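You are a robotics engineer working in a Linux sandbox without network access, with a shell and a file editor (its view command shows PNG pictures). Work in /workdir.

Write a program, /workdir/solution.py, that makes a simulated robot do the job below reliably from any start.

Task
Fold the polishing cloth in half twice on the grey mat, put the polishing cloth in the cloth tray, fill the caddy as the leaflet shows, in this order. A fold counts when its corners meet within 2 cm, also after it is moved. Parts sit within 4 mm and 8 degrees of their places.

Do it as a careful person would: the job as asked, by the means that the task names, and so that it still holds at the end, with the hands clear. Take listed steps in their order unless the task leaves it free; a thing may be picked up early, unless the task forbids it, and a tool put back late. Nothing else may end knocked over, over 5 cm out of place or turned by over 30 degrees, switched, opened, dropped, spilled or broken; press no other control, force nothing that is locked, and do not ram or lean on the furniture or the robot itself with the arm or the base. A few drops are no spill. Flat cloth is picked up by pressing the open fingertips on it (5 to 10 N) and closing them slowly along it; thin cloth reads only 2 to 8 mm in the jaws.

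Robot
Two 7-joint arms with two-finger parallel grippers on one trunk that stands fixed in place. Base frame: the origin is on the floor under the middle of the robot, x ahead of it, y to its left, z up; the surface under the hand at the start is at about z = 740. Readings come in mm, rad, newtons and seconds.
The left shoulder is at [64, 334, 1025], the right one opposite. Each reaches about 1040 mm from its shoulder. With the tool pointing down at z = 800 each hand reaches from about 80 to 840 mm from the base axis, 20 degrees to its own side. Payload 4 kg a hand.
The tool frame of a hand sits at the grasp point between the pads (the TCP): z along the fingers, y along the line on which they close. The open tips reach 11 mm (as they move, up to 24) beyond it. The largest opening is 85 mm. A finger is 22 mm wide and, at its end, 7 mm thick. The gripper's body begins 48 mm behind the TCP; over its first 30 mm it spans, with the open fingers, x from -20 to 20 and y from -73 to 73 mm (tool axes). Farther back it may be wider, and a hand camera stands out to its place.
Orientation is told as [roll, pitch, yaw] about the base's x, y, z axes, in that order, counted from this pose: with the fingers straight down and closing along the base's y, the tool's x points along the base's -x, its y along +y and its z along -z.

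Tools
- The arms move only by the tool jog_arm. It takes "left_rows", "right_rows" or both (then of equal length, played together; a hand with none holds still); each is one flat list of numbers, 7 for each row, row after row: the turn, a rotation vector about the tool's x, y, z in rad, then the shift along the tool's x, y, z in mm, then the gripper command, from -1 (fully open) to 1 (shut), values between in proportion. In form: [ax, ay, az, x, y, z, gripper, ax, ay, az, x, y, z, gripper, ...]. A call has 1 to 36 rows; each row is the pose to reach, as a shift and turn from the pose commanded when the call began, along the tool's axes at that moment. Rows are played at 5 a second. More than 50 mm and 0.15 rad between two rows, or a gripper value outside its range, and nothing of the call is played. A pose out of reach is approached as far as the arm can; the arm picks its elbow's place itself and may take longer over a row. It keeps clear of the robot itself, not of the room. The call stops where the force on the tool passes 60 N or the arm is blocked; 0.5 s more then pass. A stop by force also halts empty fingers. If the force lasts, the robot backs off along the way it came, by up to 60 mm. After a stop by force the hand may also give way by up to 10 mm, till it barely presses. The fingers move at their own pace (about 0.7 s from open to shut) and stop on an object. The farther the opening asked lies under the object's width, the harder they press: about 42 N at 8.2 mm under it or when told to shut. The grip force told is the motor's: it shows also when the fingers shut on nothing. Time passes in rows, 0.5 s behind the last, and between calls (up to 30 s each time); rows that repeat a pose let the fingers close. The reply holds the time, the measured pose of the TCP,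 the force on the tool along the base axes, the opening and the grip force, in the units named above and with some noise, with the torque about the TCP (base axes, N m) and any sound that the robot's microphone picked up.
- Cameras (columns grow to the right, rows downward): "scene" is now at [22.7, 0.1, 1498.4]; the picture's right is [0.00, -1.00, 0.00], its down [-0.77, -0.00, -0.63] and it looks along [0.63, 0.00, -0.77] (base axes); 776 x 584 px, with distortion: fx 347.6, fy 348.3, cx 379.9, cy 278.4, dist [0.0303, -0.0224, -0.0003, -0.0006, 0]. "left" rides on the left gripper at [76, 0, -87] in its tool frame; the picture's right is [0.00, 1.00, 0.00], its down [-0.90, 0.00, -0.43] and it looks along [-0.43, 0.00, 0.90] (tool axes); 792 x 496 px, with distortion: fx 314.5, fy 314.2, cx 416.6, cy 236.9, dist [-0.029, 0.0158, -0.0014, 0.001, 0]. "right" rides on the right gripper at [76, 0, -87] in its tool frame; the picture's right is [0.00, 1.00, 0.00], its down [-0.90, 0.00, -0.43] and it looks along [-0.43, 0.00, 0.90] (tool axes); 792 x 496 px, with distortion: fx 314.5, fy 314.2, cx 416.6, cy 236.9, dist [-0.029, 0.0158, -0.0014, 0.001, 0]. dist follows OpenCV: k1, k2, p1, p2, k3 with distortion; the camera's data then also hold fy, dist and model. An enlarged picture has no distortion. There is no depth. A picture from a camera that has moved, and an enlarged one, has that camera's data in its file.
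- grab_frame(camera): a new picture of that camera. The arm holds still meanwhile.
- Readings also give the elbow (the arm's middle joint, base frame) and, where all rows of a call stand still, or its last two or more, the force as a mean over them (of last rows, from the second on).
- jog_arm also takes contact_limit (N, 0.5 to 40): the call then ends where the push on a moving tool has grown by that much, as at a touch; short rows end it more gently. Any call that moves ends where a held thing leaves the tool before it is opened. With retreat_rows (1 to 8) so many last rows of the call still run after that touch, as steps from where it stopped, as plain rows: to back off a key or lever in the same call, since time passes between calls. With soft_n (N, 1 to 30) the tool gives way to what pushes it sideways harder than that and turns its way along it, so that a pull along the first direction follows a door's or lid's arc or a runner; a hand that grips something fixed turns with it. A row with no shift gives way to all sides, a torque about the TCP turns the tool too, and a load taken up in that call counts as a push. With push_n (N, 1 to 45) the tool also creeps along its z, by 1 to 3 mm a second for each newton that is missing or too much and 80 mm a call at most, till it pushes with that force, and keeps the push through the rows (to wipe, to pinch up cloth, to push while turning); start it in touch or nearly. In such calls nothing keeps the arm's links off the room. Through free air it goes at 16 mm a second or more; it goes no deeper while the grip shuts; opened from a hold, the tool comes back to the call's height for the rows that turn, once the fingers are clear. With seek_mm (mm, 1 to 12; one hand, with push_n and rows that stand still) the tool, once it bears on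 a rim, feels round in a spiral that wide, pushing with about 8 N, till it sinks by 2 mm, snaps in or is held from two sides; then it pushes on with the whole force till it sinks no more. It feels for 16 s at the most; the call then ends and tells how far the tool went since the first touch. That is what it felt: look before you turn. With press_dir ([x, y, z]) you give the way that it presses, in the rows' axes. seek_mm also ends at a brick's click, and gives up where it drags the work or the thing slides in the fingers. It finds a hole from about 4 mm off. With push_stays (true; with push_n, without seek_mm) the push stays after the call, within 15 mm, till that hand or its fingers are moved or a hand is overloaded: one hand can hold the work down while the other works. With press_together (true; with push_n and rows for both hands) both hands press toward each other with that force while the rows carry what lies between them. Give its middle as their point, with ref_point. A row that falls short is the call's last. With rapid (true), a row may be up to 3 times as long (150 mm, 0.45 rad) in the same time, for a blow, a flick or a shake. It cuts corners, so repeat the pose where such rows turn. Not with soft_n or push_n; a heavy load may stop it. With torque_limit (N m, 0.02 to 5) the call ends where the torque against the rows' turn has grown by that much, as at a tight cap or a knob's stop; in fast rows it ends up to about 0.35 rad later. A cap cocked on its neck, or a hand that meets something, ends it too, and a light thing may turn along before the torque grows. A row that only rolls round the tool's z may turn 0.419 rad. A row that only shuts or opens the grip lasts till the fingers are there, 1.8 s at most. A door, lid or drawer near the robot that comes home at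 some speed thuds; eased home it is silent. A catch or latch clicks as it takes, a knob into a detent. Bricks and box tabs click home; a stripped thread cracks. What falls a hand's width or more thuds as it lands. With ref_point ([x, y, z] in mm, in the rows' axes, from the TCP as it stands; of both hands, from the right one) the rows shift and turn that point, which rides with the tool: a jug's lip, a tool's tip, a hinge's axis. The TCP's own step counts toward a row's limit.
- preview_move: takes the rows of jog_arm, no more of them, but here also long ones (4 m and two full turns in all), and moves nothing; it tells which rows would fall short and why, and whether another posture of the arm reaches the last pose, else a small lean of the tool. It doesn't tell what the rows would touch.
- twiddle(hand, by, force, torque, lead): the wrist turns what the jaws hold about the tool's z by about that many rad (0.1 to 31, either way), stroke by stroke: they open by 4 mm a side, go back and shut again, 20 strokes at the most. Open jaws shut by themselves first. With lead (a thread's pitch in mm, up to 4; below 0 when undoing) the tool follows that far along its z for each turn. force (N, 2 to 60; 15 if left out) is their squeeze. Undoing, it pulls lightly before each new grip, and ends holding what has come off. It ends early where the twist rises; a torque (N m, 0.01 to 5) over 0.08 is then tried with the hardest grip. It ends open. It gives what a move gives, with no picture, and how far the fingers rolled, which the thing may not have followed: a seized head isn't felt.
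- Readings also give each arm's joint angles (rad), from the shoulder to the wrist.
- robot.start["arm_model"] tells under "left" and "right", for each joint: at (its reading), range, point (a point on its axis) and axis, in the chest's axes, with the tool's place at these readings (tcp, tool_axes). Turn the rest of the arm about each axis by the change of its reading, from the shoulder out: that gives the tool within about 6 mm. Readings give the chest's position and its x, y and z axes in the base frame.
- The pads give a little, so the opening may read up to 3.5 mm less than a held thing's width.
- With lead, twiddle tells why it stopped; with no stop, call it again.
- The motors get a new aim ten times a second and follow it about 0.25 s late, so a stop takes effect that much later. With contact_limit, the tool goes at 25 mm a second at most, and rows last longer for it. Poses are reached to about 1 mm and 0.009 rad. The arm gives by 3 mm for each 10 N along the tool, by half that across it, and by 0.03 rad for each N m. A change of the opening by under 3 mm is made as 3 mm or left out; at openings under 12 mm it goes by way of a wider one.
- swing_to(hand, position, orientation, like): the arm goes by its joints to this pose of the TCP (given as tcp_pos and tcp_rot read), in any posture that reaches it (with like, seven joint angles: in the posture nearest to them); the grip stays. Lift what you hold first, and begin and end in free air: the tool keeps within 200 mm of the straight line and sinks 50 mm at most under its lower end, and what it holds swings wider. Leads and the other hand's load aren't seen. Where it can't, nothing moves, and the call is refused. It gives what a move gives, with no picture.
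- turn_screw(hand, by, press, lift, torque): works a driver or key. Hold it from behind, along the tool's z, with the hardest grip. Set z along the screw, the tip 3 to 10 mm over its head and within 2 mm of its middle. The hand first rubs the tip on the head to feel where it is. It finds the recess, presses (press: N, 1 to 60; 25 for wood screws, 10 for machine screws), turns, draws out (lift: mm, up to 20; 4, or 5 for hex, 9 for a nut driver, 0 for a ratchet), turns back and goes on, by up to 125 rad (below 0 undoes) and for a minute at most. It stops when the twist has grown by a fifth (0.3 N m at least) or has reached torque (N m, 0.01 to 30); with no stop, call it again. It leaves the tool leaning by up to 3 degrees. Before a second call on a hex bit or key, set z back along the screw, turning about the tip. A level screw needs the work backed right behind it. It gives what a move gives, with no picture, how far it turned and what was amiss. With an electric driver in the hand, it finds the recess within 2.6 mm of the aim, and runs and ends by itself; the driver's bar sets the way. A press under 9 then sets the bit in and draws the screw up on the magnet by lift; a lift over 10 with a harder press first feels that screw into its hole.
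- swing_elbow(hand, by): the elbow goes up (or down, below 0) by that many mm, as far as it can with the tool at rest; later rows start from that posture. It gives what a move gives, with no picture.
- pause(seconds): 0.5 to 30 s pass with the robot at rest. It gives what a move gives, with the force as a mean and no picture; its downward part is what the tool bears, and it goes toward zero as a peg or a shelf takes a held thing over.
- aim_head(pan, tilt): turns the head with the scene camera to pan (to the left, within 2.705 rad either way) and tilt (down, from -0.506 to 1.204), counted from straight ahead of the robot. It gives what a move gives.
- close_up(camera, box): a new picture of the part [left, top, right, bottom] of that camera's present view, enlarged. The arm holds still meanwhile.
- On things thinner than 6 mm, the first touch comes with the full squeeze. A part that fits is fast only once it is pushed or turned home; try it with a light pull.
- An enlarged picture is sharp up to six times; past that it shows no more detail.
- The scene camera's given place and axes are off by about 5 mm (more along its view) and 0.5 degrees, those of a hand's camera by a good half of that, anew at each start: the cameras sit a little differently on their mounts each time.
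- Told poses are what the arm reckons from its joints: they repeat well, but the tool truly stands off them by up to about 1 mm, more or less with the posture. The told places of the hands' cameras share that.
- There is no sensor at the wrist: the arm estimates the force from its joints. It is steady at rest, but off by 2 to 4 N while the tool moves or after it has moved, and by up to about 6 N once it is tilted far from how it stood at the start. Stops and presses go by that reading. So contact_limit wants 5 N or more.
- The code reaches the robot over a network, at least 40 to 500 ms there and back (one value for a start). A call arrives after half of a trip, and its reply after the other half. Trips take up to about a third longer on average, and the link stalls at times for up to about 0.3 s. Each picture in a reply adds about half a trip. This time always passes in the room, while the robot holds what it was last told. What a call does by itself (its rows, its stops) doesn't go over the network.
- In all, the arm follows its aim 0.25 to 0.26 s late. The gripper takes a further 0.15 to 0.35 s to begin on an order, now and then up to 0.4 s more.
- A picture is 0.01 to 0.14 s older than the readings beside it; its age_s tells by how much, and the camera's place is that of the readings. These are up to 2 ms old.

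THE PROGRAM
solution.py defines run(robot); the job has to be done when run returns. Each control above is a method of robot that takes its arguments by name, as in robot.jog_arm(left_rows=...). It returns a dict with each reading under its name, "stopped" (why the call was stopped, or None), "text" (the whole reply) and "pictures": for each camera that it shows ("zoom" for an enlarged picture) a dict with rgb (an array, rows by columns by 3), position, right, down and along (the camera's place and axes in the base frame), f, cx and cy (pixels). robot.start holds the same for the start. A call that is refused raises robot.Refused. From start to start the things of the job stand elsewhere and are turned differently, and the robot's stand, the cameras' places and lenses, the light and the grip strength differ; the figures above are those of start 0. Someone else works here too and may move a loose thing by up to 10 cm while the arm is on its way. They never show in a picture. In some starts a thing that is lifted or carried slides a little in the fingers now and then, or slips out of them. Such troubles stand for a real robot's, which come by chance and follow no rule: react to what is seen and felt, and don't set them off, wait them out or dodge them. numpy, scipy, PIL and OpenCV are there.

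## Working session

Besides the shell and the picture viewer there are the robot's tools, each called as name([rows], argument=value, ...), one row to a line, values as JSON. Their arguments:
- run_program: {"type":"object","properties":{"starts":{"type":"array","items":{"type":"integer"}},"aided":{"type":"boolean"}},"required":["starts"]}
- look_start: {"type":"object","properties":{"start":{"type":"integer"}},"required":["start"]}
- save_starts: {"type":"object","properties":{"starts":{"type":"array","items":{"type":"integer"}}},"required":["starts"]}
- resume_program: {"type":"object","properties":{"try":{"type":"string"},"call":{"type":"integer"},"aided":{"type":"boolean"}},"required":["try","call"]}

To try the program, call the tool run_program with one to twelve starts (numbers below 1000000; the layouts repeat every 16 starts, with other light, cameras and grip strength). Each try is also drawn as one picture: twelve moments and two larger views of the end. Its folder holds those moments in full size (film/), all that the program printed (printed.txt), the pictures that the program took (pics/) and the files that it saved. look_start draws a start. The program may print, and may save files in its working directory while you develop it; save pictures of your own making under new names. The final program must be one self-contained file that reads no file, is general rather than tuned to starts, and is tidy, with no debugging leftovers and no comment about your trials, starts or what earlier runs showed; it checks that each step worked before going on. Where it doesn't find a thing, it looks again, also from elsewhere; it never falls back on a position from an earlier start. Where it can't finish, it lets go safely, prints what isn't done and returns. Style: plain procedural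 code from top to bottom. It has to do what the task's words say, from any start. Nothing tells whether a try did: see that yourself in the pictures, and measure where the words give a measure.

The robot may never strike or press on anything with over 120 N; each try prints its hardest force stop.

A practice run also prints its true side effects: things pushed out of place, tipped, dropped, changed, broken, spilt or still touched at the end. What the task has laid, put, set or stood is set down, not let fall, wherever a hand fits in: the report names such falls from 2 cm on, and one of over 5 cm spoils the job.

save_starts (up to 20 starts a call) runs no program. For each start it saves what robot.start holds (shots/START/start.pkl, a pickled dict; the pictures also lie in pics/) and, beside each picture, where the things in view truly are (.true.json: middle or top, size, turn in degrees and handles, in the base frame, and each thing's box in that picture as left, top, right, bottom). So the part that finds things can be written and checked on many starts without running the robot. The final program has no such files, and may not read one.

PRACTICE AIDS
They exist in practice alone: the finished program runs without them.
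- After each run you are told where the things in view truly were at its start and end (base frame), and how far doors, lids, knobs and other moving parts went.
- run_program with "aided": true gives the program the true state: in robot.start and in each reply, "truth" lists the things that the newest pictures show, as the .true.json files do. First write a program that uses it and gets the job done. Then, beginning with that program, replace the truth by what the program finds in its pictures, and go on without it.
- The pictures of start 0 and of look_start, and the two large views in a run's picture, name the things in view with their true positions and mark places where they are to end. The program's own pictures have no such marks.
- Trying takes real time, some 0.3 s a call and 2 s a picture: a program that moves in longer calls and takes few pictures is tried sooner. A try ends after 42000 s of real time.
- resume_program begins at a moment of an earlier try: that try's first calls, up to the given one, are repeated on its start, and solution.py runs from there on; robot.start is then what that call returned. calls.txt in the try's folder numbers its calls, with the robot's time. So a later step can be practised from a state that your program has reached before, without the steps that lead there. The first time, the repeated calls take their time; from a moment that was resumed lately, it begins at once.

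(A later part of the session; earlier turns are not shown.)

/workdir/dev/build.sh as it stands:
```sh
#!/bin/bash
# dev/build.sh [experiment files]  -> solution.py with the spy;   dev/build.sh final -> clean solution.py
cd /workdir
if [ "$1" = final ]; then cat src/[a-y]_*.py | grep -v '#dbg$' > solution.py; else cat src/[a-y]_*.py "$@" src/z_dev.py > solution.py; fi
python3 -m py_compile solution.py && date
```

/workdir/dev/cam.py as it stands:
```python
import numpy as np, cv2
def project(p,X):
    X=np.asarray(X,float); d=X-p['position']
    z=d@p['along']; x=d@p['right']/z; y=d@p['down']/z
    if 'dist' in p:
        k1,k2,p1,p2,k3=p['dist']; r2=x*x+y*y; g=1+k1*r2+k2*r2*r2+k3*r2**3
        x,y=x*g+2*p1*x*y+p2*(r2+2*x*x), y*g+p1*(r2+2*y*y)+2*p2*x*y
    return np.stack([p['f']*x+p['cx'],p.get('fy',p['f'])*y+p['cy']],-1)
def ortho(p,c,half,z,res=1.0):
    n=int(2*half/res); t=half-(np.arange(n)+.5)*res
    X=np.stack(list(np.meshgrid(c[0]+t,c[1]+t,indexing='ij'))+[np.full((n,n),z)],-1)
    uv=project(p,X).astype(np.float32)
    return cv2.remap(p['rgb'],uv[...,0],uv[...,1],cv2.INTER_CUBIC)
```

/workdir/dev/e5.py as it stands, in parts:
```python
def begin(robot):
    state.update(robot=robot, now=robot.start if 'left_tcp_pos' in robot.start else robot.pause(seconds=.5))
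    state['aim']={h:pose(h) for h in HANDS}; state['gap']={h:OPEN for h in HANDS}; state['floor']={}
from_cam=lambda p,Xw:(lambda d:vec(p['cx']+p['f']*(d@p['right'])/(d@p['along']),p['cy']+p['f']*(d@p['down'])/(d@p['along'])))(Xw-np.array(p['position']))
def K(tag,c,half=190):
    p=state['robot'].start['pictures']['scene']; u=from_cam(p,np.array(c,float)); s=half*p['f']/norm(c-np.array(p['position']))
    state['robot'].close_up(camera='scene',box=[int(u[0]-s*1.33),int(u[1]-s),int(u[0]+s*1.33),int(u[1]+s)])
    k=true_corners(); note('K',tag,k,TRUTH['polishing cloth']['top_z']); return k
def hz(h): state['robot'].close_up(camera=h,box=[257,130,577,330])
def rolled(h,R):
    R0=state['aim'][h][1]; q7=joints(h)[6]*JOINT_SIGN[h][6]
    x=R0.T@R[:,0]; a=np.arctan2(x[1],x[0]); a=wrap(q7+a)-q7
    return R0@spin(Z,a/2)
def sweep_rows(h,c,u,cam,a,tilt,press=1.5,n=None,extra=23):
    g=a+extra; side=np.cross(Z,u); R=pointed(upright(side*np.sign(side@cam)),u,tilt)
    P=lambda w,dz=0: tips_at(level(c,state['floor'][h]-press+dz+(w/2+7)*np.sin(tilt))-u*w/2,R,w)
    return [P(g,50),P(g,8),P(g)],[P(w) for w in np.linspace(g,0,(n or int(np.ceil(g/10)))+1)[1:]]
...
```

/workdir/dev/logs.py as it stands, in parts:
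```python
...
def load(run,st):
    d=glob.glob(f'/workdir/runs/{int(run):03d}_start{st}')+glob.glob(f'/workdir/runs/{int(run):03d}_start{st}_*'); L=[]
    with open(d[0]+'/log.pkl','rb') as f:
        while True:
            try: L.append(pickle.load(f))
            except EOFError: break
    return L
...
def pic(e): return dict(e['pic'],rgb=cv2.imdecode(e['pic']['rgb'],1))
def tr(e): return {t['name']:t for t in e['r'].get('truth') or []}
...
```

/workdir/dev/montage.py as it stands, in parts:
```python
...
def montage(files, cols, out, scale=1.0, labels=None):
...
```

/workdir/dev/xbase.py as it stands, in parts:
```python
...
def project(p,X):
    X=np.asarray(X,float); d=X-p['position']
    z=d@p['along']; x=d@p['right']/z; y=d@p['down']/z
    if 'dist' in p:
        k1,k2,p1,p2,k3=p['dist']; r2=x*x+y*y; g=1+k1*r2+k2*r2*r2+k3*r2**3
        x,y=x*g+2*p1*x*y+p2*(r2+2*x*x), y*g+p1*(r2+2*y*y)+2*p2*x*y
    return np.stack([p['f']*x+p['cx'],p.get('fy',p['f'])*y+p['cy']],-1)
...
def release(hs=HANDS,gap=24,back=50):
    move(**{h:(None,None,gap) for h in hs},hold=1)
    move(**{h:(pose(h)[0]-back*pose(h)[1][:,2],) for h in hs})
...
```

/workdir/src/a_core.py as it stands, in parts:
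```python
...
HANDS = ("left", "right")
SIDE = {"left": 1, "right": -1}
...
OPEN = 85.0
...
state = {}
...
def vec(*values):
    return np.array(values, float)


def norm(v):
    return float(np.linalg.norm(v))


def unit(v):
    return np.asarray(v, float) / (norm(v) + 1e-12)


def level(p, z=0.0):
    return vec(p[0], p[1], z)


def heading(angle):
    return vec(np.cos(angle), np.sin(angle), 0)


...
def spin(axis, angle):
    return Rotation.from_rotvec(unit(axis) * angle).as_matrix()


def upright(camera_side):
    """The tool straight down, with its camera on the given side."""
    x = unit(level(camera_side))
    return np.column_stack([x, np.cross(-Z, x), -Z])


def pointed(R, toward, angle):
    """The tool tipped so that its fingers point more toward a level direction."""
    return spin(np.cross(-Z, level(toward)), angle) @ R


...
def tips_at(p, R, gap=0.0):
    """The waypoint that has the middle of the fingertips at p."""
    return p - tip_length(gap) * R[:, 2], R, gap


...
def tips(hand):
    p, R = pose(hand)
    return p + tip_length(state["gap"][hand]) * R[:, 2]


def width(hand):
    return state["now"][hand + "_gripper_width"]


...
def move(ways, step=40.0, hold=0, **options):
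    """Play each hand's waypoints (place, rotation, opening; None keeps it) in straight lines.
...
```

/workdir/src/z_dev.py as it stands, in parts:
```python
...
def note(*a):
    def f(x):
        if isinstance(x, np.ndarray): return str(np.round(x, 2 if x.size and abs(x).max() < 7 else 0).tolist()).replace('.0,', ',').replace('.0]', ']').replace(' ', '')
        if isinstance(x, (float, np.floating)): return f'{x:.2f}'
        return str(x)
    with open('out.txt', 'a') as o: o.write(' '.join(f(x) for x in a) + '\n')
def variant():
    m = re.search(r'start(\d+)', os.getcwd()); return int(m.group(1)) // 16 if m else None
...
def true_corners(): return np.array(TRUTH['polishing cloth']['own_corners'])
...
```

View /workdir/view/a.png

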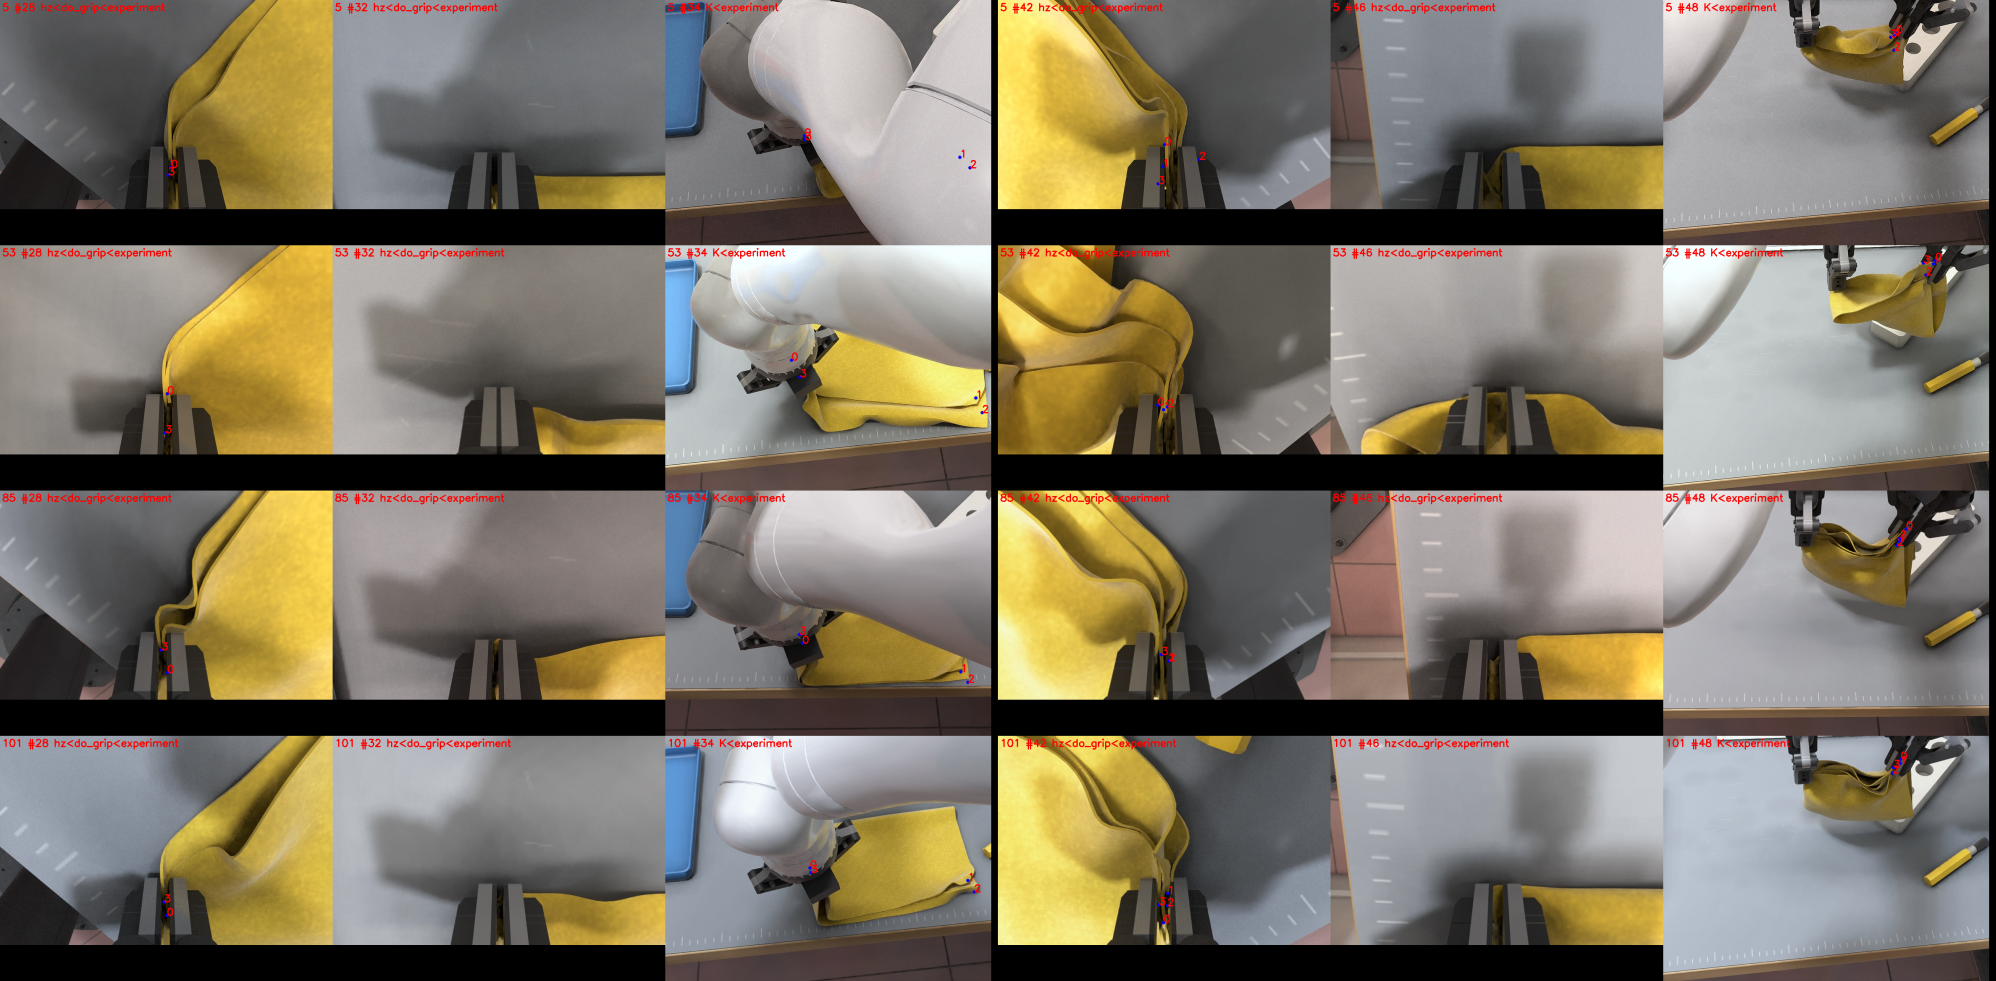

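```bash
cd /workdir
python3 - <<'E'
s=open('/workdir/dev/e5.py').read()
head=s[:s.index('def sweep_rows')]
open('/workdir/dev/e6.py','w').write(head+'''
def rows_for(h,c,u,cam,g,tilt,press,sweep,n):
    side=np.cross(Z,u); R=pointed(upright(side*np.sign(side@cam)),u,np.radians(tilt))
    P=lambda w,dz=0: tips_at(level(c,740-press+dz+(w/2+7)*np.sin(np.radians(tilt)))-u*(sweep*w/2+(1-sweep)*g/2),R,w)
    return [P(g,40),P(g,8),P(g)],[P(w) for w in np.linspace(g,0,n+1)[1:]]
def do_grip(rows,seq=False):
    move({h:[((state['aim'][h][0]+r[0][0][0])/2+Z*10,rolled(h,r[0][0][1]),r[0][0][2])]+r[0] for h,r in rows.items()},hold=1)
    note('F',*[state['now'][h+'_wrist_force'][2] for h in rows])
    if seq:
        for h,r in rows.items(): move({h:r[1]},hold=2)
    else: move({h:r[1] for h,r in rows.items()},hold=2)
def let_go(outs,mode,layers=1):
    A={h:tips(h) for h in outs}; Rs={h:state['aim'][h][1] for h in outs}
    if mode==0:
        move({h:(None,None,20) for h in outs},hold=1)
        move({h:[(state['aim'][h][0]+o*12+Z*14,),(state['aim'][h][0]+o*25+Z*70,None,50)] for h,o in outs.items()},step=20)
    else:
        z=740+layers*2+(3,0.5)[mode-1]
        move({h:tips_at(A[h]+o*6,Rs[h],16) for h,o in outs.items()},hold=1)
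        move({h:[tips_at(level(A[h]+o*16,z),Rs[h],16),tips_at(level(A[h]+o*46,z),Rs[h],16),tips_at(level(A[h]+o*50,800),Rs[h],16)] for h,o in outs.items()},step=12)
def park(): move({'left':(vec(470,290,920),),'right':(vec(470,-290,920),)})
def Kq():
    state['robot'].close_up(camera='scene',box=[250,200,480,373]); return true_corners()
def trial(groups,dirs,P,mode,cams):
    a,extra,tilt,press,sweep,n=P; k0=Kq(); tip={h:level(k0[g].mean(0)) for h,g in groups.items()}
    do_grip({h:rows_for(h,tip[h]+a*dirs[h],dirs[h],cams[h],a+extra,tilt,press,sweep,n) for h in groups},seq=sweep<1)
    for h in groups: hz(h)
    move({h:tips_at(tips(h)+Z*45+dirs[h]*15,state['aim'][h][1]) for h in groups},step=25); k1=Kq()
    rel={h:(k1[g]-tips(h))@np.column_stack([dirs[h],np.cross(Z,dirs[h]),Z]) for h,g in groups.items()}; W={h:width(h) for h in groups}
    L=len(next(iter(groups.values())))
    move({h:[tips_at(tip[h]+(a+3)*dirs[h]+Z*760,state['aim'][h][1]),tips_at(tip[h]+a*dirs[h]+Z*(742+2*L),state['aim'][h][1])] for h in groups},step=25)
    let_go({h:-dirs[h] for h in groups},mode,L); k2=Kq()
    for h,g in groups.items():
        note('T',L,P,'m',mode,h[0],'W',W[h],'rel',rel[h],'back',(k2[g]-level(tip[h],740))@np.column_stack([dirs[h],np.cross(Z,dirs[h]),Z]))
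ONE=[(25,12,0,1.5,1,5),(25,12,1,2.5,1,5),(25,12,0,2,0,1),(32,12,0,2,1,6),(32,12,0,2,0,1),(36,-8,0,2,0,1),(36,-8,0,2,1,4),(25,20,0,2.5,1,9),(25,12,-2,1,1,5)]
TWO=[(25,14,3,2,1,5),(25,14,5,2.5,1,5),(30,14,2,3,1,6),(30,14,4,2,1,11),(22,14,3,3,1,5),(28,14,4,2,0,1)]
FOUR=[(28,18,5,2,1,6),(28,18,8,2,1,6),(28,18,5,4,1,6),(34,18,5,3,1,7),(24,18,6,3,1,6),(30,18,3,4,1,6)]
def experiment(robot):
    begin(robot); v=variant()%6; k=true_corners(); F=403; yc=-5
    Rl,Rr=upright(X),upright(-Y)
    move({'left':[(vec(440,150,1000),rolled('left',Rl)),(vec(450,170,880),Rl,50)],'right':[(vec(480,-250,1000),rolled('right',Rr)),(vec(450,-100,880),Rr,50)]})
    dl,dr=-Y,unit(vec(1,-.15,0))
    for h,i,d,cam in (('right',2,dr,-Y),('left',3,dl,X)):
        for t in range(3):
            do_grip({h:rows_for(h,level(k[i])+(30+4*t)*d,d,cam,44+4*t,0,2,0,1)})
            ok=move({h:(state['aim'][h][0]+Z*30+d*10,)}) and width(h)>.8; note('first',h,t,ok,width(h))
            if ok: break
            move({h:(state['aim'][h][0]+Z*20,None,50)}); k=Kq()
        else: return
        k=Kq()
    def R_of(h,yaw,inward,fwd):
        s=SIDE[h]; return pointed(pointed(upright(heading(s*(np.pi/2-yaw))),-s*Y,inward),X,fwd)
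    def both(pts,w,**kw): return move({h:[tips_at(vec(x,yc+SIDE[h]*(w+dw),z),R_of(h,*r)) for x,z,dw,r in pts] for h in HANDS},**kw)
    H=(0,.5,.15)
    if not both([(560,900,-40,(.4,.2,.1)),(480,1070,-10,H),(F+10,1070,0,H)],134,hold=4): return
    both([(F+10,1040,0,H),(F+150,910,0,H),(F+290,790,0,(0,.2,.3)),(F+335,750,0,(0,0,.3))],134,step=30)
    let_go({h:X for h in HANDS},0); park()
    k=K('rough',vec(F+180,0,740),230); robot.pause(seconds=8); note('later',Kq())
    near=sorted(np.argsort(k[:,0])[:2],key=lambda i:-k[i,1]); il,ir=near
    ml,mr=[[j for j in ((i+1)%4,(i-1)%4) if j not in near][0] for i in near]
    def axes(k,i,j):
        e=unit(level(k[i]-k[j])); f=np.cross(e,Z); return e,f,{'left':unit(f-e),'right':unit(f+e)}
    cams={'left':X,'right':X}
    for t in range(6): trial({'left':[il],'right':[ir]},axes(Kq(),il,ir)[2],ONE[(v*3+t)%9],(t+v)%3,cams)
    k=Kq(); e,f,d=axes(k,il,ir); a=30
    do_grip({h:rows_for(h,level(k[i])+a*d[h],d[h],X,a+12,0,2,1,6) for h,i in zip(HANDS,near)})
    o=a*.707; w=157.5-o+(0,3)[v%2]; H=(0,.6,.15); M=(0.2,.3,.15)
    if not both([(F+130,830,-5,M),(F+150,1000,-5,H),(F+100,1075,0,H),(F+25,1075,0,H)],w,hold=6): return
    K('hang',vec(F,0,920),230); note('tension',state['now']['left_wrist_force'],state['now']['right_wrist_force'])
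    both([(F+25,1038,0,H),(F+130,945,0,H),(F+270,820,0,M),(F+325,775,0,M)],w,step=30)
    k=K('laid',vec(F+120,0,740),200)
    e,f,d=axes(k,ml,mr); mid=level(k[ml]+k[mr])/2; ways={}
    for h in HANDS:
        s=SIDE[h]; Rend=pointed(upright(np.cross(Z,d[h])*s),d[h],.1); R0=state['aim'][h][1]; rv=Rotation.from_matrix(Rend@R0.T).as_rotvec()
        ways[h]=[tips_at(mid+f*x+s*e*w+Z*(740+z),Rotation.from_rotvec(rv*t).as_matrix()@R0) for x,z,t in ((240,75,0),(190,105,.1),(140,110,.3),(80,80,.6),(o+10,35,.9),(o-3,7,1))]
    move(ways,step=30,hold=1); let_go({h:-d[h] for h in HANDS},1+v%2,2); park()
    k=K('fold1',vec(F+110,0,740),170); note('E1',k[il]-k[ml],k[ir]-k[mr])
    for t in range(3): trial({'left':[ml,il],'right':[mr,ir]},axes(Kq(),ml,mr)[2],TWO[(v*3+t+v//2)%6],1+(t+v)%2,cams)
    park(); k=K('before2',vec(F+110,0,740),170); a2=28
    e,f,d=axes(k,ml,mr); dd=d['left']; tip=level(k[il]+k[ml])/2; goal=level(k[ir]+k[mr])/2; o2=a2*.707
    do_grip({'right':rows_for('right',tip+a2*dd,dd,X,a2+14,4,2.5,1,6)})
    Rn=state['aim']['right'][1]; move({'right':tips_at(tips('right')+Z*4,pointed(Rn,X,.35))})
    do_grip({'left':rows_for('left',tip+f*138-e*24,-e,X,40,2,2,1,5)})
    note('W',width('left'),width('right')); Rf=state['aim']['left'][1]
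    ways={h:[] for h in HANDS}; span=norm(goal-tip)+3
    for t,z in ((.1,35),(.3,90),(.5,115),(.7,88),(.88,35),(1,11)):
        ways['right'].append(tips_at(tip+f*(o2-3*t)-e*(o2+(span-2*o2)*t)+Z*(740+z),pointed(spin(Z,-np.pi/2*t)@Rn,X,.35-.15*t**3)))
        ways['left'].append(tips_at(tip+f*(136-3*np.sin(np.pi*t))-e*(24+(span-48)*t)+Z*(740+z),pointed(Rf,-e,-.1*t)))
    move(ways,step=30,hold=1); let_go({'left':-e,'right':-d['right']},1+v%2,4); park()
    k=K('fold2',vec(F+110,-70,740),130); sp=lambda k:round(max(norm(p-q) for p in k for q in k)); note('E2',sp(k),k[[mr,ir,il,ml]]-level(k.mean(0),740))
    if sp(k)>60: return
    for t in range(3): trial({'right':[mr,ir,il,ml]},d,FOUR[(v*3+t+v//2)%6],1+(t+v)%2,{'right':-Y})
    park(); K('end',vec(F+110,-70,740),130)
''')
E
dev/build.sh dev/e6.py
```

```text
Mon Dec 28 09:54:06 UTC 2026
```

run_program(starts=[5,21,37,53,69,85], aided=true)

```text
start 5: the program ran to its end; ended at 218 s after 152 calls; force stops 0; side effects: none; picture: runs/008_start5/film.png
truly, at the start (base frame, mm): polishing cloth middle [625.0, -4.0, 758.0], its own corners [[704.0, 17.0, 750.0], [672.0, -60.0, 741.0], [512.0, -16.0, 741.0], [623.0, 120.0, 741.0]], 24% lying open; grey mat top [748.0, -35.0, 740.0], turned -90.0 degrees; tray top [618.0, 300.0, 744.0], turned -90.0 degrees; four-hole caddy middle [684.0, -239.0, 754.0], turned -132.0 degrees; cleaner bottle middle [594.0, -427.0, 796.0], turned -114.0 degrees; dust blower middle [781.0, -407.0, 804.0], turned -48.0 degrees; swab tube middle [467.0, -383.0, 782.0], turned 51.0 degrees; lens brush middle [528.0, -268.0, 748.0], turned 121.0 degrees; cloth tray middle [618.0, 300.0, 751.0], turned -90.0 degrees
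truly, at the end (base frame, mm): polishing cloth middle [502.0, -67.0, 745.0], its own corners [[379.0, 45.0, 731.0], [468.0, -205.0, 741.0], [460.0, -200.0, 743.0], [482.0, 110.0, 741.0]], 54% lying open; grey mat top [748.0, -35.0, 740.0], turned -90.0 degrees; tray top [618.0, 300.0, 744.0], turned -90.0 degrees; four-hole caddy middle [684.0, -239.0, 754.0], turned -132.0 degrees; cleaner bottle middle [594.0, -427.0, 796.0], turned -114.0 degrees; dust blower middle [781.0, -407.0, 804.0], turned -48.0 degrees; swab tube middle [467.0, -383.0, 782.0], turned 51.0 degrees; lens brush middle [526.0, -270.0, 748.0], turned 68.0 degrees; cloth tray middle [618.0, 300.0, 751.0], turned -90.0 degrees; scrap tray middle [688.0, 530.0, 754.0], turned -90.0 degrees

start 21: the program ran to its end; ended at 216 s after 157 calls; force stops 1, the hardest at 60 N; side effects: none; picture: runs/008_start21/film.png
truly, at the start (base frame, mm): polishing cloth middle [625.0, -4.0, 758.0], its own corners [[704.0, 17.0, 750.0], [672.0, -60.0, 741.0], [512.0, -16.0, 741.0], [623.0, 120.0, 741.0]], 24% lying open; grey mat top [748.0, -35.0, 740.0], turned -90.0 degrees; tray top [618.0, 300.0, 744.0], turned -90.0 degrees; four-hole caddy middle [684.0, -239.0, 754.0], turned -132.0 degrees; cleaner bottle middle [594.0, -427.0, 796.0], turned -114.0 degrees; dust blower middle [781.0, -407.0, 804.0], turned -48.0 degrees; swab tube middle [467.0, -383.0, 782.0], turned 51.0 degrees; lens brush middle [528.0, -268.0, 748.0], turned 121.0 degrees; cloth tray middle [618.0, 300.0, 751.0], turned -90.0 degrees
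truly, at the end (base frame, mm): polishing cloth middle [560.0, -159.0, 754.0], its own corners [[523.0, -31.0, 757.0], [578.0, -218.0, 755.0], [617.0, -221.0, 741.0], [552.0, -6.0, 747.0]], 26% lying open; grey mat top [748.0, -35.0, 740.0], turned -90.0 degrees; tray top [618.0, 300.0, 744.0], turned -90.0 degrees; four-hole caddy middle [694.0, -253.0, 754.0], turned -138.0 degrees; cleaner bottle middle [594.0, -427.0, 796.0], turned -114.0 degrees; dust blower middle [781.0, -407.0, 804.0], turned -48.0 degrees; swab tube middle [467.0, -383.0, 782.0], turned 51.0 degrees; lens brush middle [528.0, -268.0, 748.0], turned 121.0 degrees; cloth tray middle [618.0, 300.0, 751.0], turned -90.0 degrees; scrap tray middle [688.0, 530.0, 754.0], turned -90.0 degrees

start 37: the program ran to its end; ended at 217 s after 155 calls; force stops 0; side effects: none; picture: runs/008_start37/film.png
truly, at the start (base frame, mm): polishing cloth middle [625.0, -4.0, 758.0], its own corners [[704.0, 17.0, 750.0], [672.0, -60.0, 741.0], [512.0, -16.0, 741.0], [623.0, 120.0, 741.0]], 24% lying open; grey mat top [748.0, -35.0, 740.0], turned -90.0 degrees; tray top [618.0, 300.0, 744.0], turned -90.0 degrees; four-hole caddy middle [684.0, -239.0, 754.0], turned -132.0 degrees; cleaner bottle middle [594.0, -427.0, 796.0], turned -114.0 degrees; dust blower middle [781.0, -407.0, 804.0], turned -48.0 degrees; swab tube middle [467.0, -383.0, 782.0], turned 51.0 degrees; lens brush middle [528.0, -268.0, 748.0], turned 121.0 degrees; cloth tray middle [618.0, 300.0, 751.0], turned -90.0 degrees
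truly, at the end (base frame, mm): polishing cloth middle [511.0, 17.0, 745.0], its own corners [[451.0, 189.0, 741.0], [425.0, -106.0, 741.0], [466.0, -154.0, 741.0], [498.0, 123.0, 743.0]], 52% lying open; grey mat top [748.0, -35.0, 740.0], turned -90.0 degrees; tray top [618.0, 300.0, 744.0], turned -90.0 degrees; four-hole caddy middle [684.0, -239.0, 754.0], turned -132.0 degrees; cleaner bottle middle [594.0, -427.0, 796.0], turned -114.0 degrees; dust blower middle [781.0, -407.0, 804.0], turned -48.0 degrees; swab tube middle [467.0, -383.0, 782.0], turned 51.0 degrees; lens brush middle [528.0, -268.0, 748.0], turned 138.0 degrees; cloth tray middle [618.0, 300.0, 751.0], turned -90.0 degrees; scrap tray middle [688.0, 530.0, 754.0], turned -90.0 degrees

start 53: the program ran to its end; ended at 155 s after 118 calls; force stops 0; side effects: none; picture: runs/008_start53/film.png
truly, at the start (base frame, mm): polishing cloth middle [625.0, -4.0, 758.0], its own corners [[704.0, 17.0, 750.0], [672.0, -60.0, 741.0], [512.0, -16.0, 741.0], [623.0, 120.0, 741.0]], 24% lying open; grey mat top [748.0, -35.0, 740.0], turned -90.0 degrees; tray top [618.0, 300.0, 744.0], turned -90.0 degrees; four-hole caddy middle [684.0, -239.0, 754.0], turned -132.0 degrees; cleaner bottle middle [594.0, -427.0, 796.0], turned -114.0 degrees; dust blower middle [781.0, -407.0, 804.0], turned -48.0 degrees; swab tube middle [467.0, -383.0, 782.0], turned 51.0 degrees; lens brush middle [528.0, -268.0, 748.0], turned 121.0 degrees; cloth tray middle [618.0, 300.0, 751.0], turned -90.0 degrees
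truly, at the end (base frame, mm): polishing cloth middle [550.0, -177.0, 754.0], its own corners [[467.0, -145.0, 743.0], [454.0, -276.0, 742.0], [453.0, -160.0, 741.0], [544.0, -69.0, 752.0]], 31% lying open; grey mat top [748.0, -35.0, 740.0], turned -90.0 degrees; tray top [618.0, 300.0, 744.0], turned -90.0 degrees; four-hole caddy middle [697.0, -288.0, 754.0], turned -120.0 degrees; cleaner bottle middle [594.0, -427.0, 796.0], turned -114.0 degrees; dust blower middle [781.0, -407.0, 804.0], turned -48.0 degrees; swab tube middle [467.0, -383.0, 782.0], turned 51.0 degrees; lens brush middle [528.0, -268.0, 748.0], turned 89.0 degrees; caddy leaflet middle [913.0, -127.0, 873.0], turned -94.0 degrees; cloth tray middle [618.0, 300.0, 751.0], turned -90.0 degrees
^^^^^^^^^^^^^^^^^^^^^^^^^^^^^^^^^^^^^^^^^^^^^^^^^^^^^^^^^^^^^^^^^^^^^^^^^^^^^^^^^^^^^^^^^^^^^^^^^^^^^^^^^^^
  File "solution.py", line 119, in move
    turn = Rotation.from_matrix(last[hand][1].T @ R).as_rotvec()
           ~~~~~~~~~~~~~~~~~~~~^^^^^^^^^^^^^^^^^^^^^
  File "scipy/spatial/transform/_rotation.pyx", line 1143, in scipy.spatial.transform._rotation.Rotation.from_matrix
ValueError: Non-positive determinant (left-handed or null coordinate frame) in rotation matrix 0: [[ 0.          0.          0.01687196]
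 [ 0.          0.         -0.0197966 ]
 [ 0.          0.          0.99966166]].

start 69: the program ran to its end; ended at 204 s after 151 calls; force stops 0; side effects: none; picture: runs/008_start69/film.png
truly, at the start (base frame, mm): polishing cloth middle [625.0, -4.0, 758.0], its own corners [[704.0, 17.0, 750.0], [672.0, -60.0, 741.0], [512.0, -16.0, 741.0], [623.0, 120.0, 741.0]], 24% lying open; grey mat top [748.0, -35.0, 740.0], turned -90.0 degrees; tray top [618.0, 300.0, 744.0], turned -90.0 degrees; four-hole caddy middle [684.0, -239.0, 754.0], turned -132.0 degrees; cleaner bottle middle [594.0, -427.0, 796.0], turned -114.0 degrees; dust blower middle [781.0, -407.0, 804.0], turned -48.0 degrees; swab tube middle [467.0, -383.0, 782.0], turned 51.0 degrees; lens brush middle [528.0, -268.0, 748.0], turned 121.0 degrees
truly, at the end (base frame, mm): polishing cloth middle [472.0, -139.0, 753.0], its own corners [[389.0, -50.0, 726.0], [425.0, -251.0, 741.0], [470.0, -195.0, 741.0], [423.0, -207.0, 759.0]], 33% lying open; grey mat top [748.0, -35.0, 740.0], turned -90.0 degrees; tray top [618.0, 300.0, 744.0], turned -90.0 degrees; four-hole caddy middle [684.0, -239.0, 754.0], turned -132.0 degrees; cleaner bottle middle [594.0, -427.0, 796.0], turned -114.0 degrees; dust blower middle [781.0, -407.0, 804.0], turned -48.0 degrees; swab tube middle [467.0, -383.0, 782.0], turned 51.0 degrees; lens brush middle [527.0, -275.0, 748.0], turned -149.0 degrees; cloth tray middle [618.0, 300.0, 751.0], turned -90.0 degrees; scrap tray middle [688.0, 530.0, 754.0], turned -90.0 degrees

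start 85: the program ran to its end; ended at 217 s after 156 calls; force stops 0; side effects: none; picture: runs/008_start85/film.png
truly, at the start (base frame, mm): polishing cloth middle [625.0, -4.0, 758.0], its own corners [[704.0, 17.0, 750.0], [672.0, -60.0, 741.0], [512.0, -16.0, 741.0], [623.0, 120.0, 741.0]], 24% lying open; grey mat top [748.0, -35.0, 740.0], turned -90.0 degrees; tray top [618.0, 300.0, 744.0], turned -90.0 degrees; four-hole caddy middle [684.0, -239.0, 754.0], turned -132.0 degrees; cleaner bottle middle [594.0, -427.0, 796.0], turned -114.0 degrees; dust blower middle [781.0, -407.0, 804.0], turned -48.0 degrees; swab tube middle [467.0, -383.0, 782.0], turned 51.0 degrees; lens brush middle [528.0, -268.0, 748.0], turned 121.0 degrees; cloth tray middle [618.0, 300.0, 751.0], turned -90.0 degrees
truly, at the end (base frame, mm): polishing cloth middle [546.0, -195.0, 755.0], its own corners [[591.0, -159.0, 765.0], [532.0, -288.0, 758.0], [508.0, -219.0, 754.0], [586.0, -131.0, 742.0]], 25% lying open; grey mat top [748.0, -35.0, 740.0], turned -90.0 degrees; tray top [618.0, 300.0, 744.0], turned -90.0 degrees; four-hole caddy middle [691.0, -265.0, 754.0], turned -127.0 degrees; cleaner bottle middle [594.0, -427.0, 796.0], turned -114.0 degrees; dust blower middle [781.0, -407.0, 804.0], turned -48.0 degrees; swab tube middle [467.0, -383.0, 782.0], turned 51.0 degrees; lens brush middle [483.0, -275.0, 748.0], turned 24.0 degrees; cloth tray middle [618.0, 300.0, 751.0], turned -90.0 degrees; scrap tray middle [688.0, 530.0, 754.0], turned -90.0 degrees
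```

```bash
cd /workdir && for s in 5 21 37 53 69 85; do echo "== $s"; grep -h '^first\|^K rough\|^later\|^T 1' runs/008_start$s/out.txt | head -12 | sed 's/, /,/g; s/\(\.[0-9]\)[0-9]/\1/g'; done
```

```text
== 5
first right 0 True 0.9
first left 0 True 2.0
K rough [[453,164,741],[444,-151,744],[746,-157,755],[750,137,754]] 756.0
later [[453,164,741],[444,-151,744],[746,-157,755],[750,137,754]]
T 1 (25,12,0,1.5,1,5) m 0 l W 1.5 rel [[-0.1,-0.3,-3.5]] back [[6.3,-0.5,1]]
T 1 (25,12,0,1.5,1,5) m 0 r W 2.0 rel [[-0.3,0.6,4.0]] back [[12,1,10]]
T 1 (25,12,1,2.5,1,5) m 1 l W 1.5 rel [[0.0,0.0,0.9]] back [[2,-28,3]]
T 1 (25,12,1,2.5,1,5) m 1 r W 2.4 rel [[-1,-0,10]] back [[-27,2,6]]
T 1 (25,12,0,2,0,1) m 2 l W 1.5 rel [[-0.6,1.4,0.7]] back [[-35,-8,11]]
T 1 (25,12,0,2,0,1) m 2 r W 2.4 rel [[-1,1,9]] back [[-0,18,3]]
T 1 (32,12,0,2,1,6) m 0 l W 2.0 rel [[-0,0,15]] back [[4.9,0.5,4]]
T 1 (32,12,0,2,1,6) m 0 r W 2.7 rel [[0,1,7]] back [[4.3,2.6,6]]
== 21
first right 0 False 0.0
first right 1 True 2.0
first left 0 True 2.0
K rough [[453,153,741],[463,-161,744],[747,-149,752],[755,141,754]] 755.0
later [[453,153,741],[463,-161,744],[747,-149,752],[755,141,754]]
T 1 (32,12,0,2,1,6) m 1 l W 2.0 rel [[-1.0,-0.6,-0.8]] back [[1.4,1.3,1]]
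T 1 (32,12,0,2,1,6) m 1 r W 2.3 rel [[-1.3,0.8,5.0]] back [[13,2,1]]
T 1 (32,12,0,2,0,1) m 2 l W 2.0 rel [[-1.0,-2.2,-0.7]] back [[-10,-21,1]]
T 1 (32,12,0,2,0,1) m 2 r W 2.3 rel [[-1,4,7]] back [[-15,11,1]]
T 1 (36,-8,0,2,0,1) m 0 l W 0.0 rel [[-35,0,-39]] back [[0,0,1]]
T 1 (36,-8,0,2,0,1) m 0 r W 0.0 rel [[-23,-1,-40]] back [[5.6,-0.3,1]]
T 1 (36,-8,0,2,1,4) m 1 l W 1.2 rel [[-19,1,-15]] back [[-4.4,-2.5,1]]
== 37
first right 0 False 0.0
first right 1 True 2.2
first left 0 True 2.2
K rough [[455,152,741],[471,-162,744],[733,-148,745],[719,149,743]] 757.0
later [[455,152,741],[471,-162,744],[733,-148,745],[719,149,743]]
T 1 (36,-8,0,2,1,4) m 2 l W 0.0 rel [[-43,1,-47]] back [[8,-27,1]]
T 1 (36,-8,0,2,1,4) m 2 r W 3.0 rel [[-7,1,-9]] back [[-17,2,3]]
T 1 (25,20,0,2.5,1,9) m 0 l W 0.0 rel [[-42,2,-46]] back [[-1.4,0.0,1]]
T 1 (25,20,0,2.5,1,9) m 0 r W 2.2 rel [[-0.7,-0.1,5.5]] back [[4,1,7]]
T 1 (25,12,-2,1,1,5) m 1 l W 0.0 rel [[-39,1,-46]] back [[-2,-27,1]]
T 1 (25,12,-2,1,1,5) m 1 r W 2.2 rel [[0,-0,8]] back [[-24,-5,6]]
T 1 (25,12,0,1.5,1,5) m 2 l W 1.9 rel [[-0.9,0.2,-1.7]] back [[-7,-32,1]]
== 53
first right 0 True 1.9
first left 0 True 1.9
K rough [[455,155,741],[461,-158,744],[726,-154,745],[718,147,743]] 756.0
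later [[455,155,741],[461,-158,744],[726,-154,745],[718,147,743]]
T 1 (25,12,0,1.5,1,5) m 0 l W 1.5 rel [[-0.1,-0.2,1.0]] back [[3.5,-0.7,6]]
T 1 (25,12,0,1.5,1,5) m 0 r W 1.9 rel [[0.7,0.7,5.0]] back [[9,1,11]]
T 1 (25,12,1,2.5,1,5) m 1 l W 1.5 rel [[0.2,-2.3,2.1]] back [[-1,-30,2]]
T 1 (25,12,1,2.5,1,5) m 1 r W 2.7 rel [[-0,3,12]] back [[-28,2,7]]
T 1 (25,12,0,2,0,1) m 2 l W 0.0 rel [[-25,-9,-38]] back [[-12,-35,2]]
T 1 (25,12,0,2,0,1) m 2 r W 2.3 rel [[0,0,10]] back [[-23,-4,5]]
T 1 (32,12,0,2,1,6) m 0 l W 1.9 rel [[-0.3,-0.2,1.7]] back [[12,-0,11]]
T 1 (32,12,0,2,1,6) m 0 r W 2.3 rel [[1,-0,7]] back [[4.9,0.2,6]]
== 69
first right 0 True 1.3
first left 0 True 2.3
K rough [[459,164,741],[458,-149,749],[718,-155,745],[722,147,743]] 756.0
later [[459,164,741],[458,-149,749],[718,-155,745],[722,147,743]]
T 1 (32,12,0,2,1,6) m 1 l W 1.6 rel [[-0.3,-2.1,-1.4]] back [[3,-33,1]]
T 1 (32,12,0,2,1,6) m 1 r W 2.3 rel [[-0,0,10]] back [[-23,-0,7]]
T 1 (32,12,0,2,0,1) m 2 l W 1.6 rel [[0.1,-0.3,-1.0]] back [[-11,-10,1]]
T 1 (32,12,0,2,0,1) m 2 r W 2.3 rel [[-0,3,8]] back [[0,11,1]]
T 1 (36,-8,0,2,0,1) m 0 l W 0.0 rel [[-34,-1,-34]] back [[-0.6,0.7,1]]
T 1 (36,-8,0,2,0,1) m 0 r W 0.0 rel [[-22,1,-35]] back [[9,1,1]]
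T 1 (36,-8,0,2,1,4) m 1 l W 0.0 rel [[-43,0,-38]] back [[-6,-28,1]]
T 1 (36,-8,0,2,1,4) m 1 r W 2.3 rel [[-8,-0,-17]] back [[-21,-4,1]]
== 85
first right 0 False 0.0
first right 1 True 2.4
first left 0 True 2.4
K rough [[454,152,741],[466,-163,744],[748,-148,750],[754,137,754]] 758.0
later [[454,152,741],[466,-163,744],[748,-148,750],[754,137,754]]
T 1 (36,-8,0,2,1,4) m 2 l W 2.4 rel [[-10,13,-11]] back [[1,-18,1]]
T 1 (36,-8,0,2,1,4) m 2 r W 2.4 rel [[-7,0,-10]] back [[-12,3,1]]
T 1 (25,20,0,2.5,1,9) m 0 l W 1.6 rel [[1.0,-2.2,-1.1]] back [[5,-2,12]]
T 1 (25,20,0,2.5,1,9) m 0 r W 2.4 rel [[-0.1,1.1,-0.8]] back [[25,1,1]]
T 1 (25,12,-2,1,1,5) m 1 l W 1.6 rel [[1,9,12]] back [[-5,-19,3]]
T 1 (25,12,-2,1,1,5) m 1 r W 3.5 rel [[0.9,-0.9,-0.6]] back [[-1.5,-1.2,5]]
T 1 (25,12,0,1.5,1,5) m 2 l W 1.6 rel [[1,-0,10]] back [[-0,-27,3]]
```

```bash
cd /workdir && cat > dev/crop.py <<'E'
import sys; sys.path.insert(0,'/workdir/dev')
from logs import *
def crop(e,P,half=45,size=260):
    p=pic(e); u=project(p,P); s=half*p['f']/np.dot(np.array(P)-p['position'],p['along'])
    M=np.array([[size/2/s,0,size/2-u[0]*size/2/s],[0,size/2/s,size/2-u[1]*size/2/s]])
    return cv2.warpAffine(p['rgb'][...,::-1].copy(),M,(size,size),flags=cv2.INTER_CUBIC)
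E
python3 - <<'E'
import sys; sys.path.insert(0,'/workdir/dev')
from crop import *
ims=[];lab=[]
for st in (5,53,85):
    L=[e for e in load(8,st) if 'pic' in e]
    r=[e for e in L if e['who'].startswith('K<')][0]; K=tr(r)['polishing cloth']['own_corners']
    for k in (2,3): ims.append(crop(r,K[k],55)); lab.append(f'{st} rough')
    hz=[e for e in L if e['who'].startswith('hz')]
    for e in hz[:2]: ims.append(cv2.resize(pic(e)['rgb'][200:496,250:546,::-1],(260,260))); lab.append('shut')
    q=[e for e in L if e['who'].startswith('Kq') and 'trial' in e['who']]
    i=3 if st!=85 else 6
    e=[x for x in L if x['n']>q[i-1]['n']][0]; K=tr(e)['polishing cloth']['own_corners']
    for k in (0,1): ims.append(crop(e,K[k],55)); lab.append('back')
montage(ims,6,'/workdir/view/a.png',1,lab)
E
```

```text
(no output)
```

View /workdir/view/a.png

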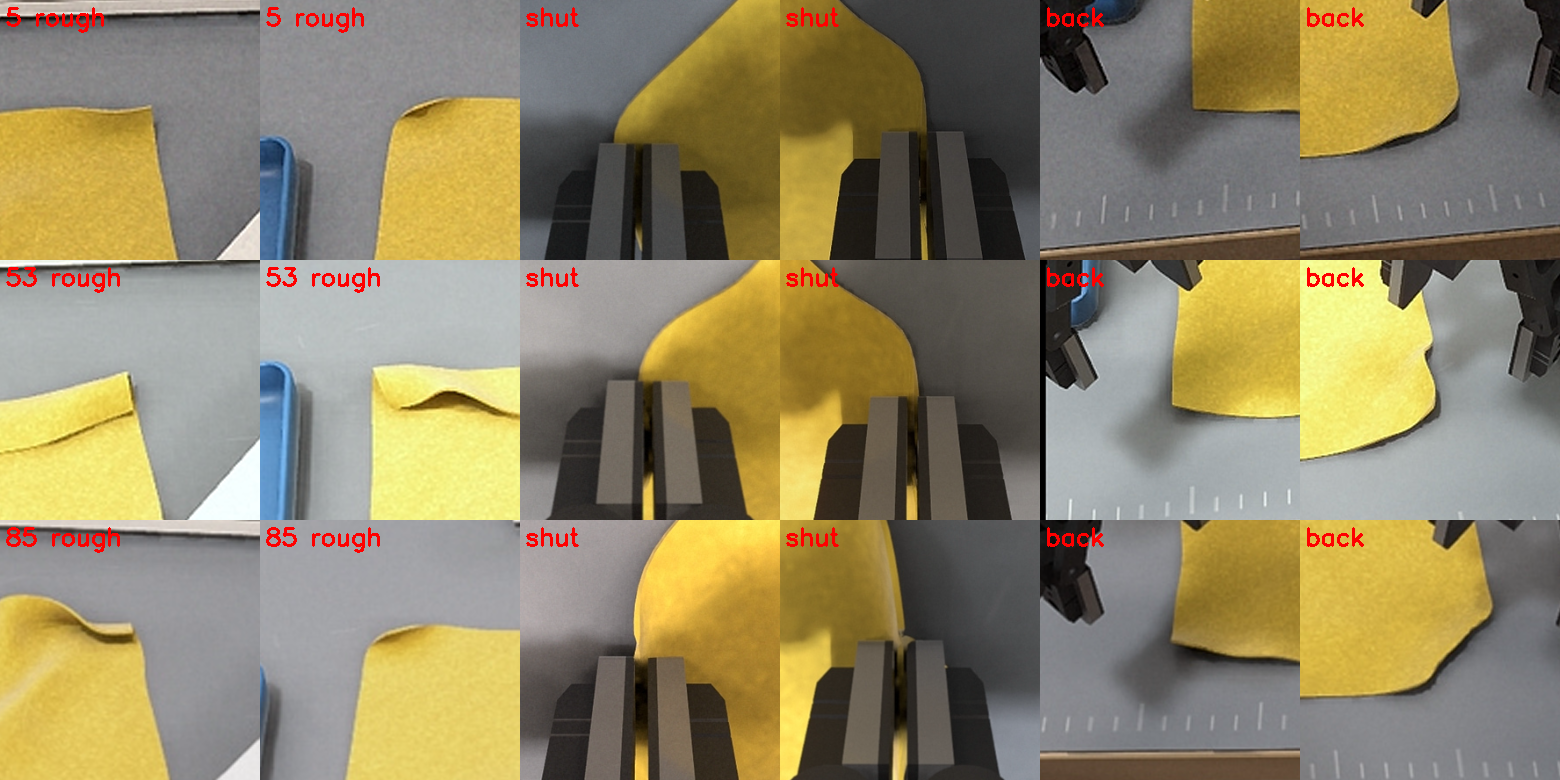

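```bash
cd /workdir && grep -n -B2 "^later" runs/008_start5/out.txt | cut -c1-120; python3 - <<'E'
s=open('/workdir/dev/e6.py').read()
head=s[:s.index('def trial')].replace("state['gap']={h:OPEN for h in HANDS}","state['gap']={h:(OPEN if width(h)>80 else width(h) if state['now'][h+'_finger_force']<10 else 0.) for h in HANDS}").replace("box=[257,130,577,330]","box=[337,235,497,335]")
open('/workdir/dev/xh.py','w').write(head)
open('/workdir/dev/e7.py','w').write('''
def experiment(robot):
    begin(robot); k=Kq(); il,ir=0,1
    for a,g,tilt,press in ((26,40,0,2),(34,48,-1,3)):
        k=Kq(); note('K',k); e=unit(level(k[il]-k[ir])); f=np.cross(e,Z); d={'left':unit(f-e),'right':unit(f+e)}; tip={'left':level(k[il]),'right':level(k[ir])}
        rows={h:rows_for(h,tip[h]+a*d[h],d[h],X,g,tilt,press,1,6) for h in HANDS}
        move({h:[((state['aim'][h][0]+r[0][0][0])/2+Z*10,rolled(h,r[0][0][1]),r[0][0][2])]+r[0] for h,r in rows.items()},hold=1)
        def shot(tag):
            for h in HANDS: hz(h)
            k=true_corners()
            note('S',tag,*[(h[0],width(h),state['now'][h+'_wrist_force'][2],str(np.round((k[i]-level(tip[h],740))@np.column_stack([d[h],np.cross(Z,d[h]),Z])))) for h,i in (('left',il),('right',ir))],k[2:])
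        shot('down')
        for j in (slice(0,2),slice(2,3),slice(3,4),slice(4,5),slice(5,6)):
            move({h:r[1][j] for h,r in rows.items()},hold=1); shot('close')
        move({h:(state['aim'][h][0]+Z*4,None,14) for h in HANDS},hold=1); shot('open')
        move({h:(state['aim'][h][0]+Z*30,None,40) for h in HANDS},hold=1); shot('up')
''')
E
dev/build.sh dev/xh.py dev/e7.py
```

```text
21-#16 [40 227] pause experiment<_run_code 
22-#17 [40 229] close Kq<experiment scene
23:later [[453,164,741],[444,-151,744],[746,-157,755],[750,137,754]]
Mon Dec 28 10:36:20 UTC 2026
```

resume_program(try="008_start5", call=16, aided=true)

```text
start 5: the program ran to its end; ended at 77 s after 51 calls; force stops 0; side effects: none; picture: runs/009_start5/film.png
truly, at the start (base frame, mm): polishing cloth middle [625.0, -4.0, 758.0], its own corners [[704.0, 17.0, 750.0], [672.0, -60.0, 741.0], [512.0, -16.0, 741.0], [623.0, 120.0, 741.0]], 24% lying open; grey mat top [748.0, -35.0, 740.0], turned -90.0 degrees; tray top [618.0, 300.0, 744.0], turned -90.0 degrees; four-hole caddy middle [684.0, -239.0, 754.0], turned -132.0 degrees; cleaner bottle middle [594.0, -427.0, 796.0], turned -114.0 degrees; dust blower middle [781.0, -407.0, 804.0], turned -48.0 degrees; swab tube middle [467.0, -383.0, 782.0], turned 51.0 degrees; lens brush middle [528.0, -268.0, 748.0], turned 121.0 degrees; cloth tray middle [618.0, 300.0, 751.0], turned -90.0 degrees
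truly, at the end (base frame, mm): polishing cloth middle [602.0, 1.0, 741.0], its own corners [[456.0, 161.0, 741.0], [456.0, -136.0, 748.0], [746.0, -157.0, 755.0], [749.0, 138.0, 754.0]], 97% lying open; grey mat top [748.0, -35.0, 740.0], turned -90.0 degrees; tray top [618.0, 300.0, 744.0], turned -90.0 degrees; four-hole caddy middle [684.0, -239.0, 754.0], turned -132.0 degrees; cleaner bottle middle [594.0, -427.0, 796.0], turned -114.0 degrees; dust blower middle [781.0, -407.0, 804.0], turned -48.0 degrees; swab tube middle [467.0, -383.0, 782.0], turned 51.0 degrees; lens brush middle [528.0, -268.0, 748.0], turned 121.0 degrees; cloth tray middle [618.0, 300.0, 751.0], turned -90.0 degrees; caddy leaflet middle [913.0, -127.0, 873.0], turned -94.0 degrees; scrap tray middle [688.0, 530.0, 754.0], turned -90.0 degrees
```

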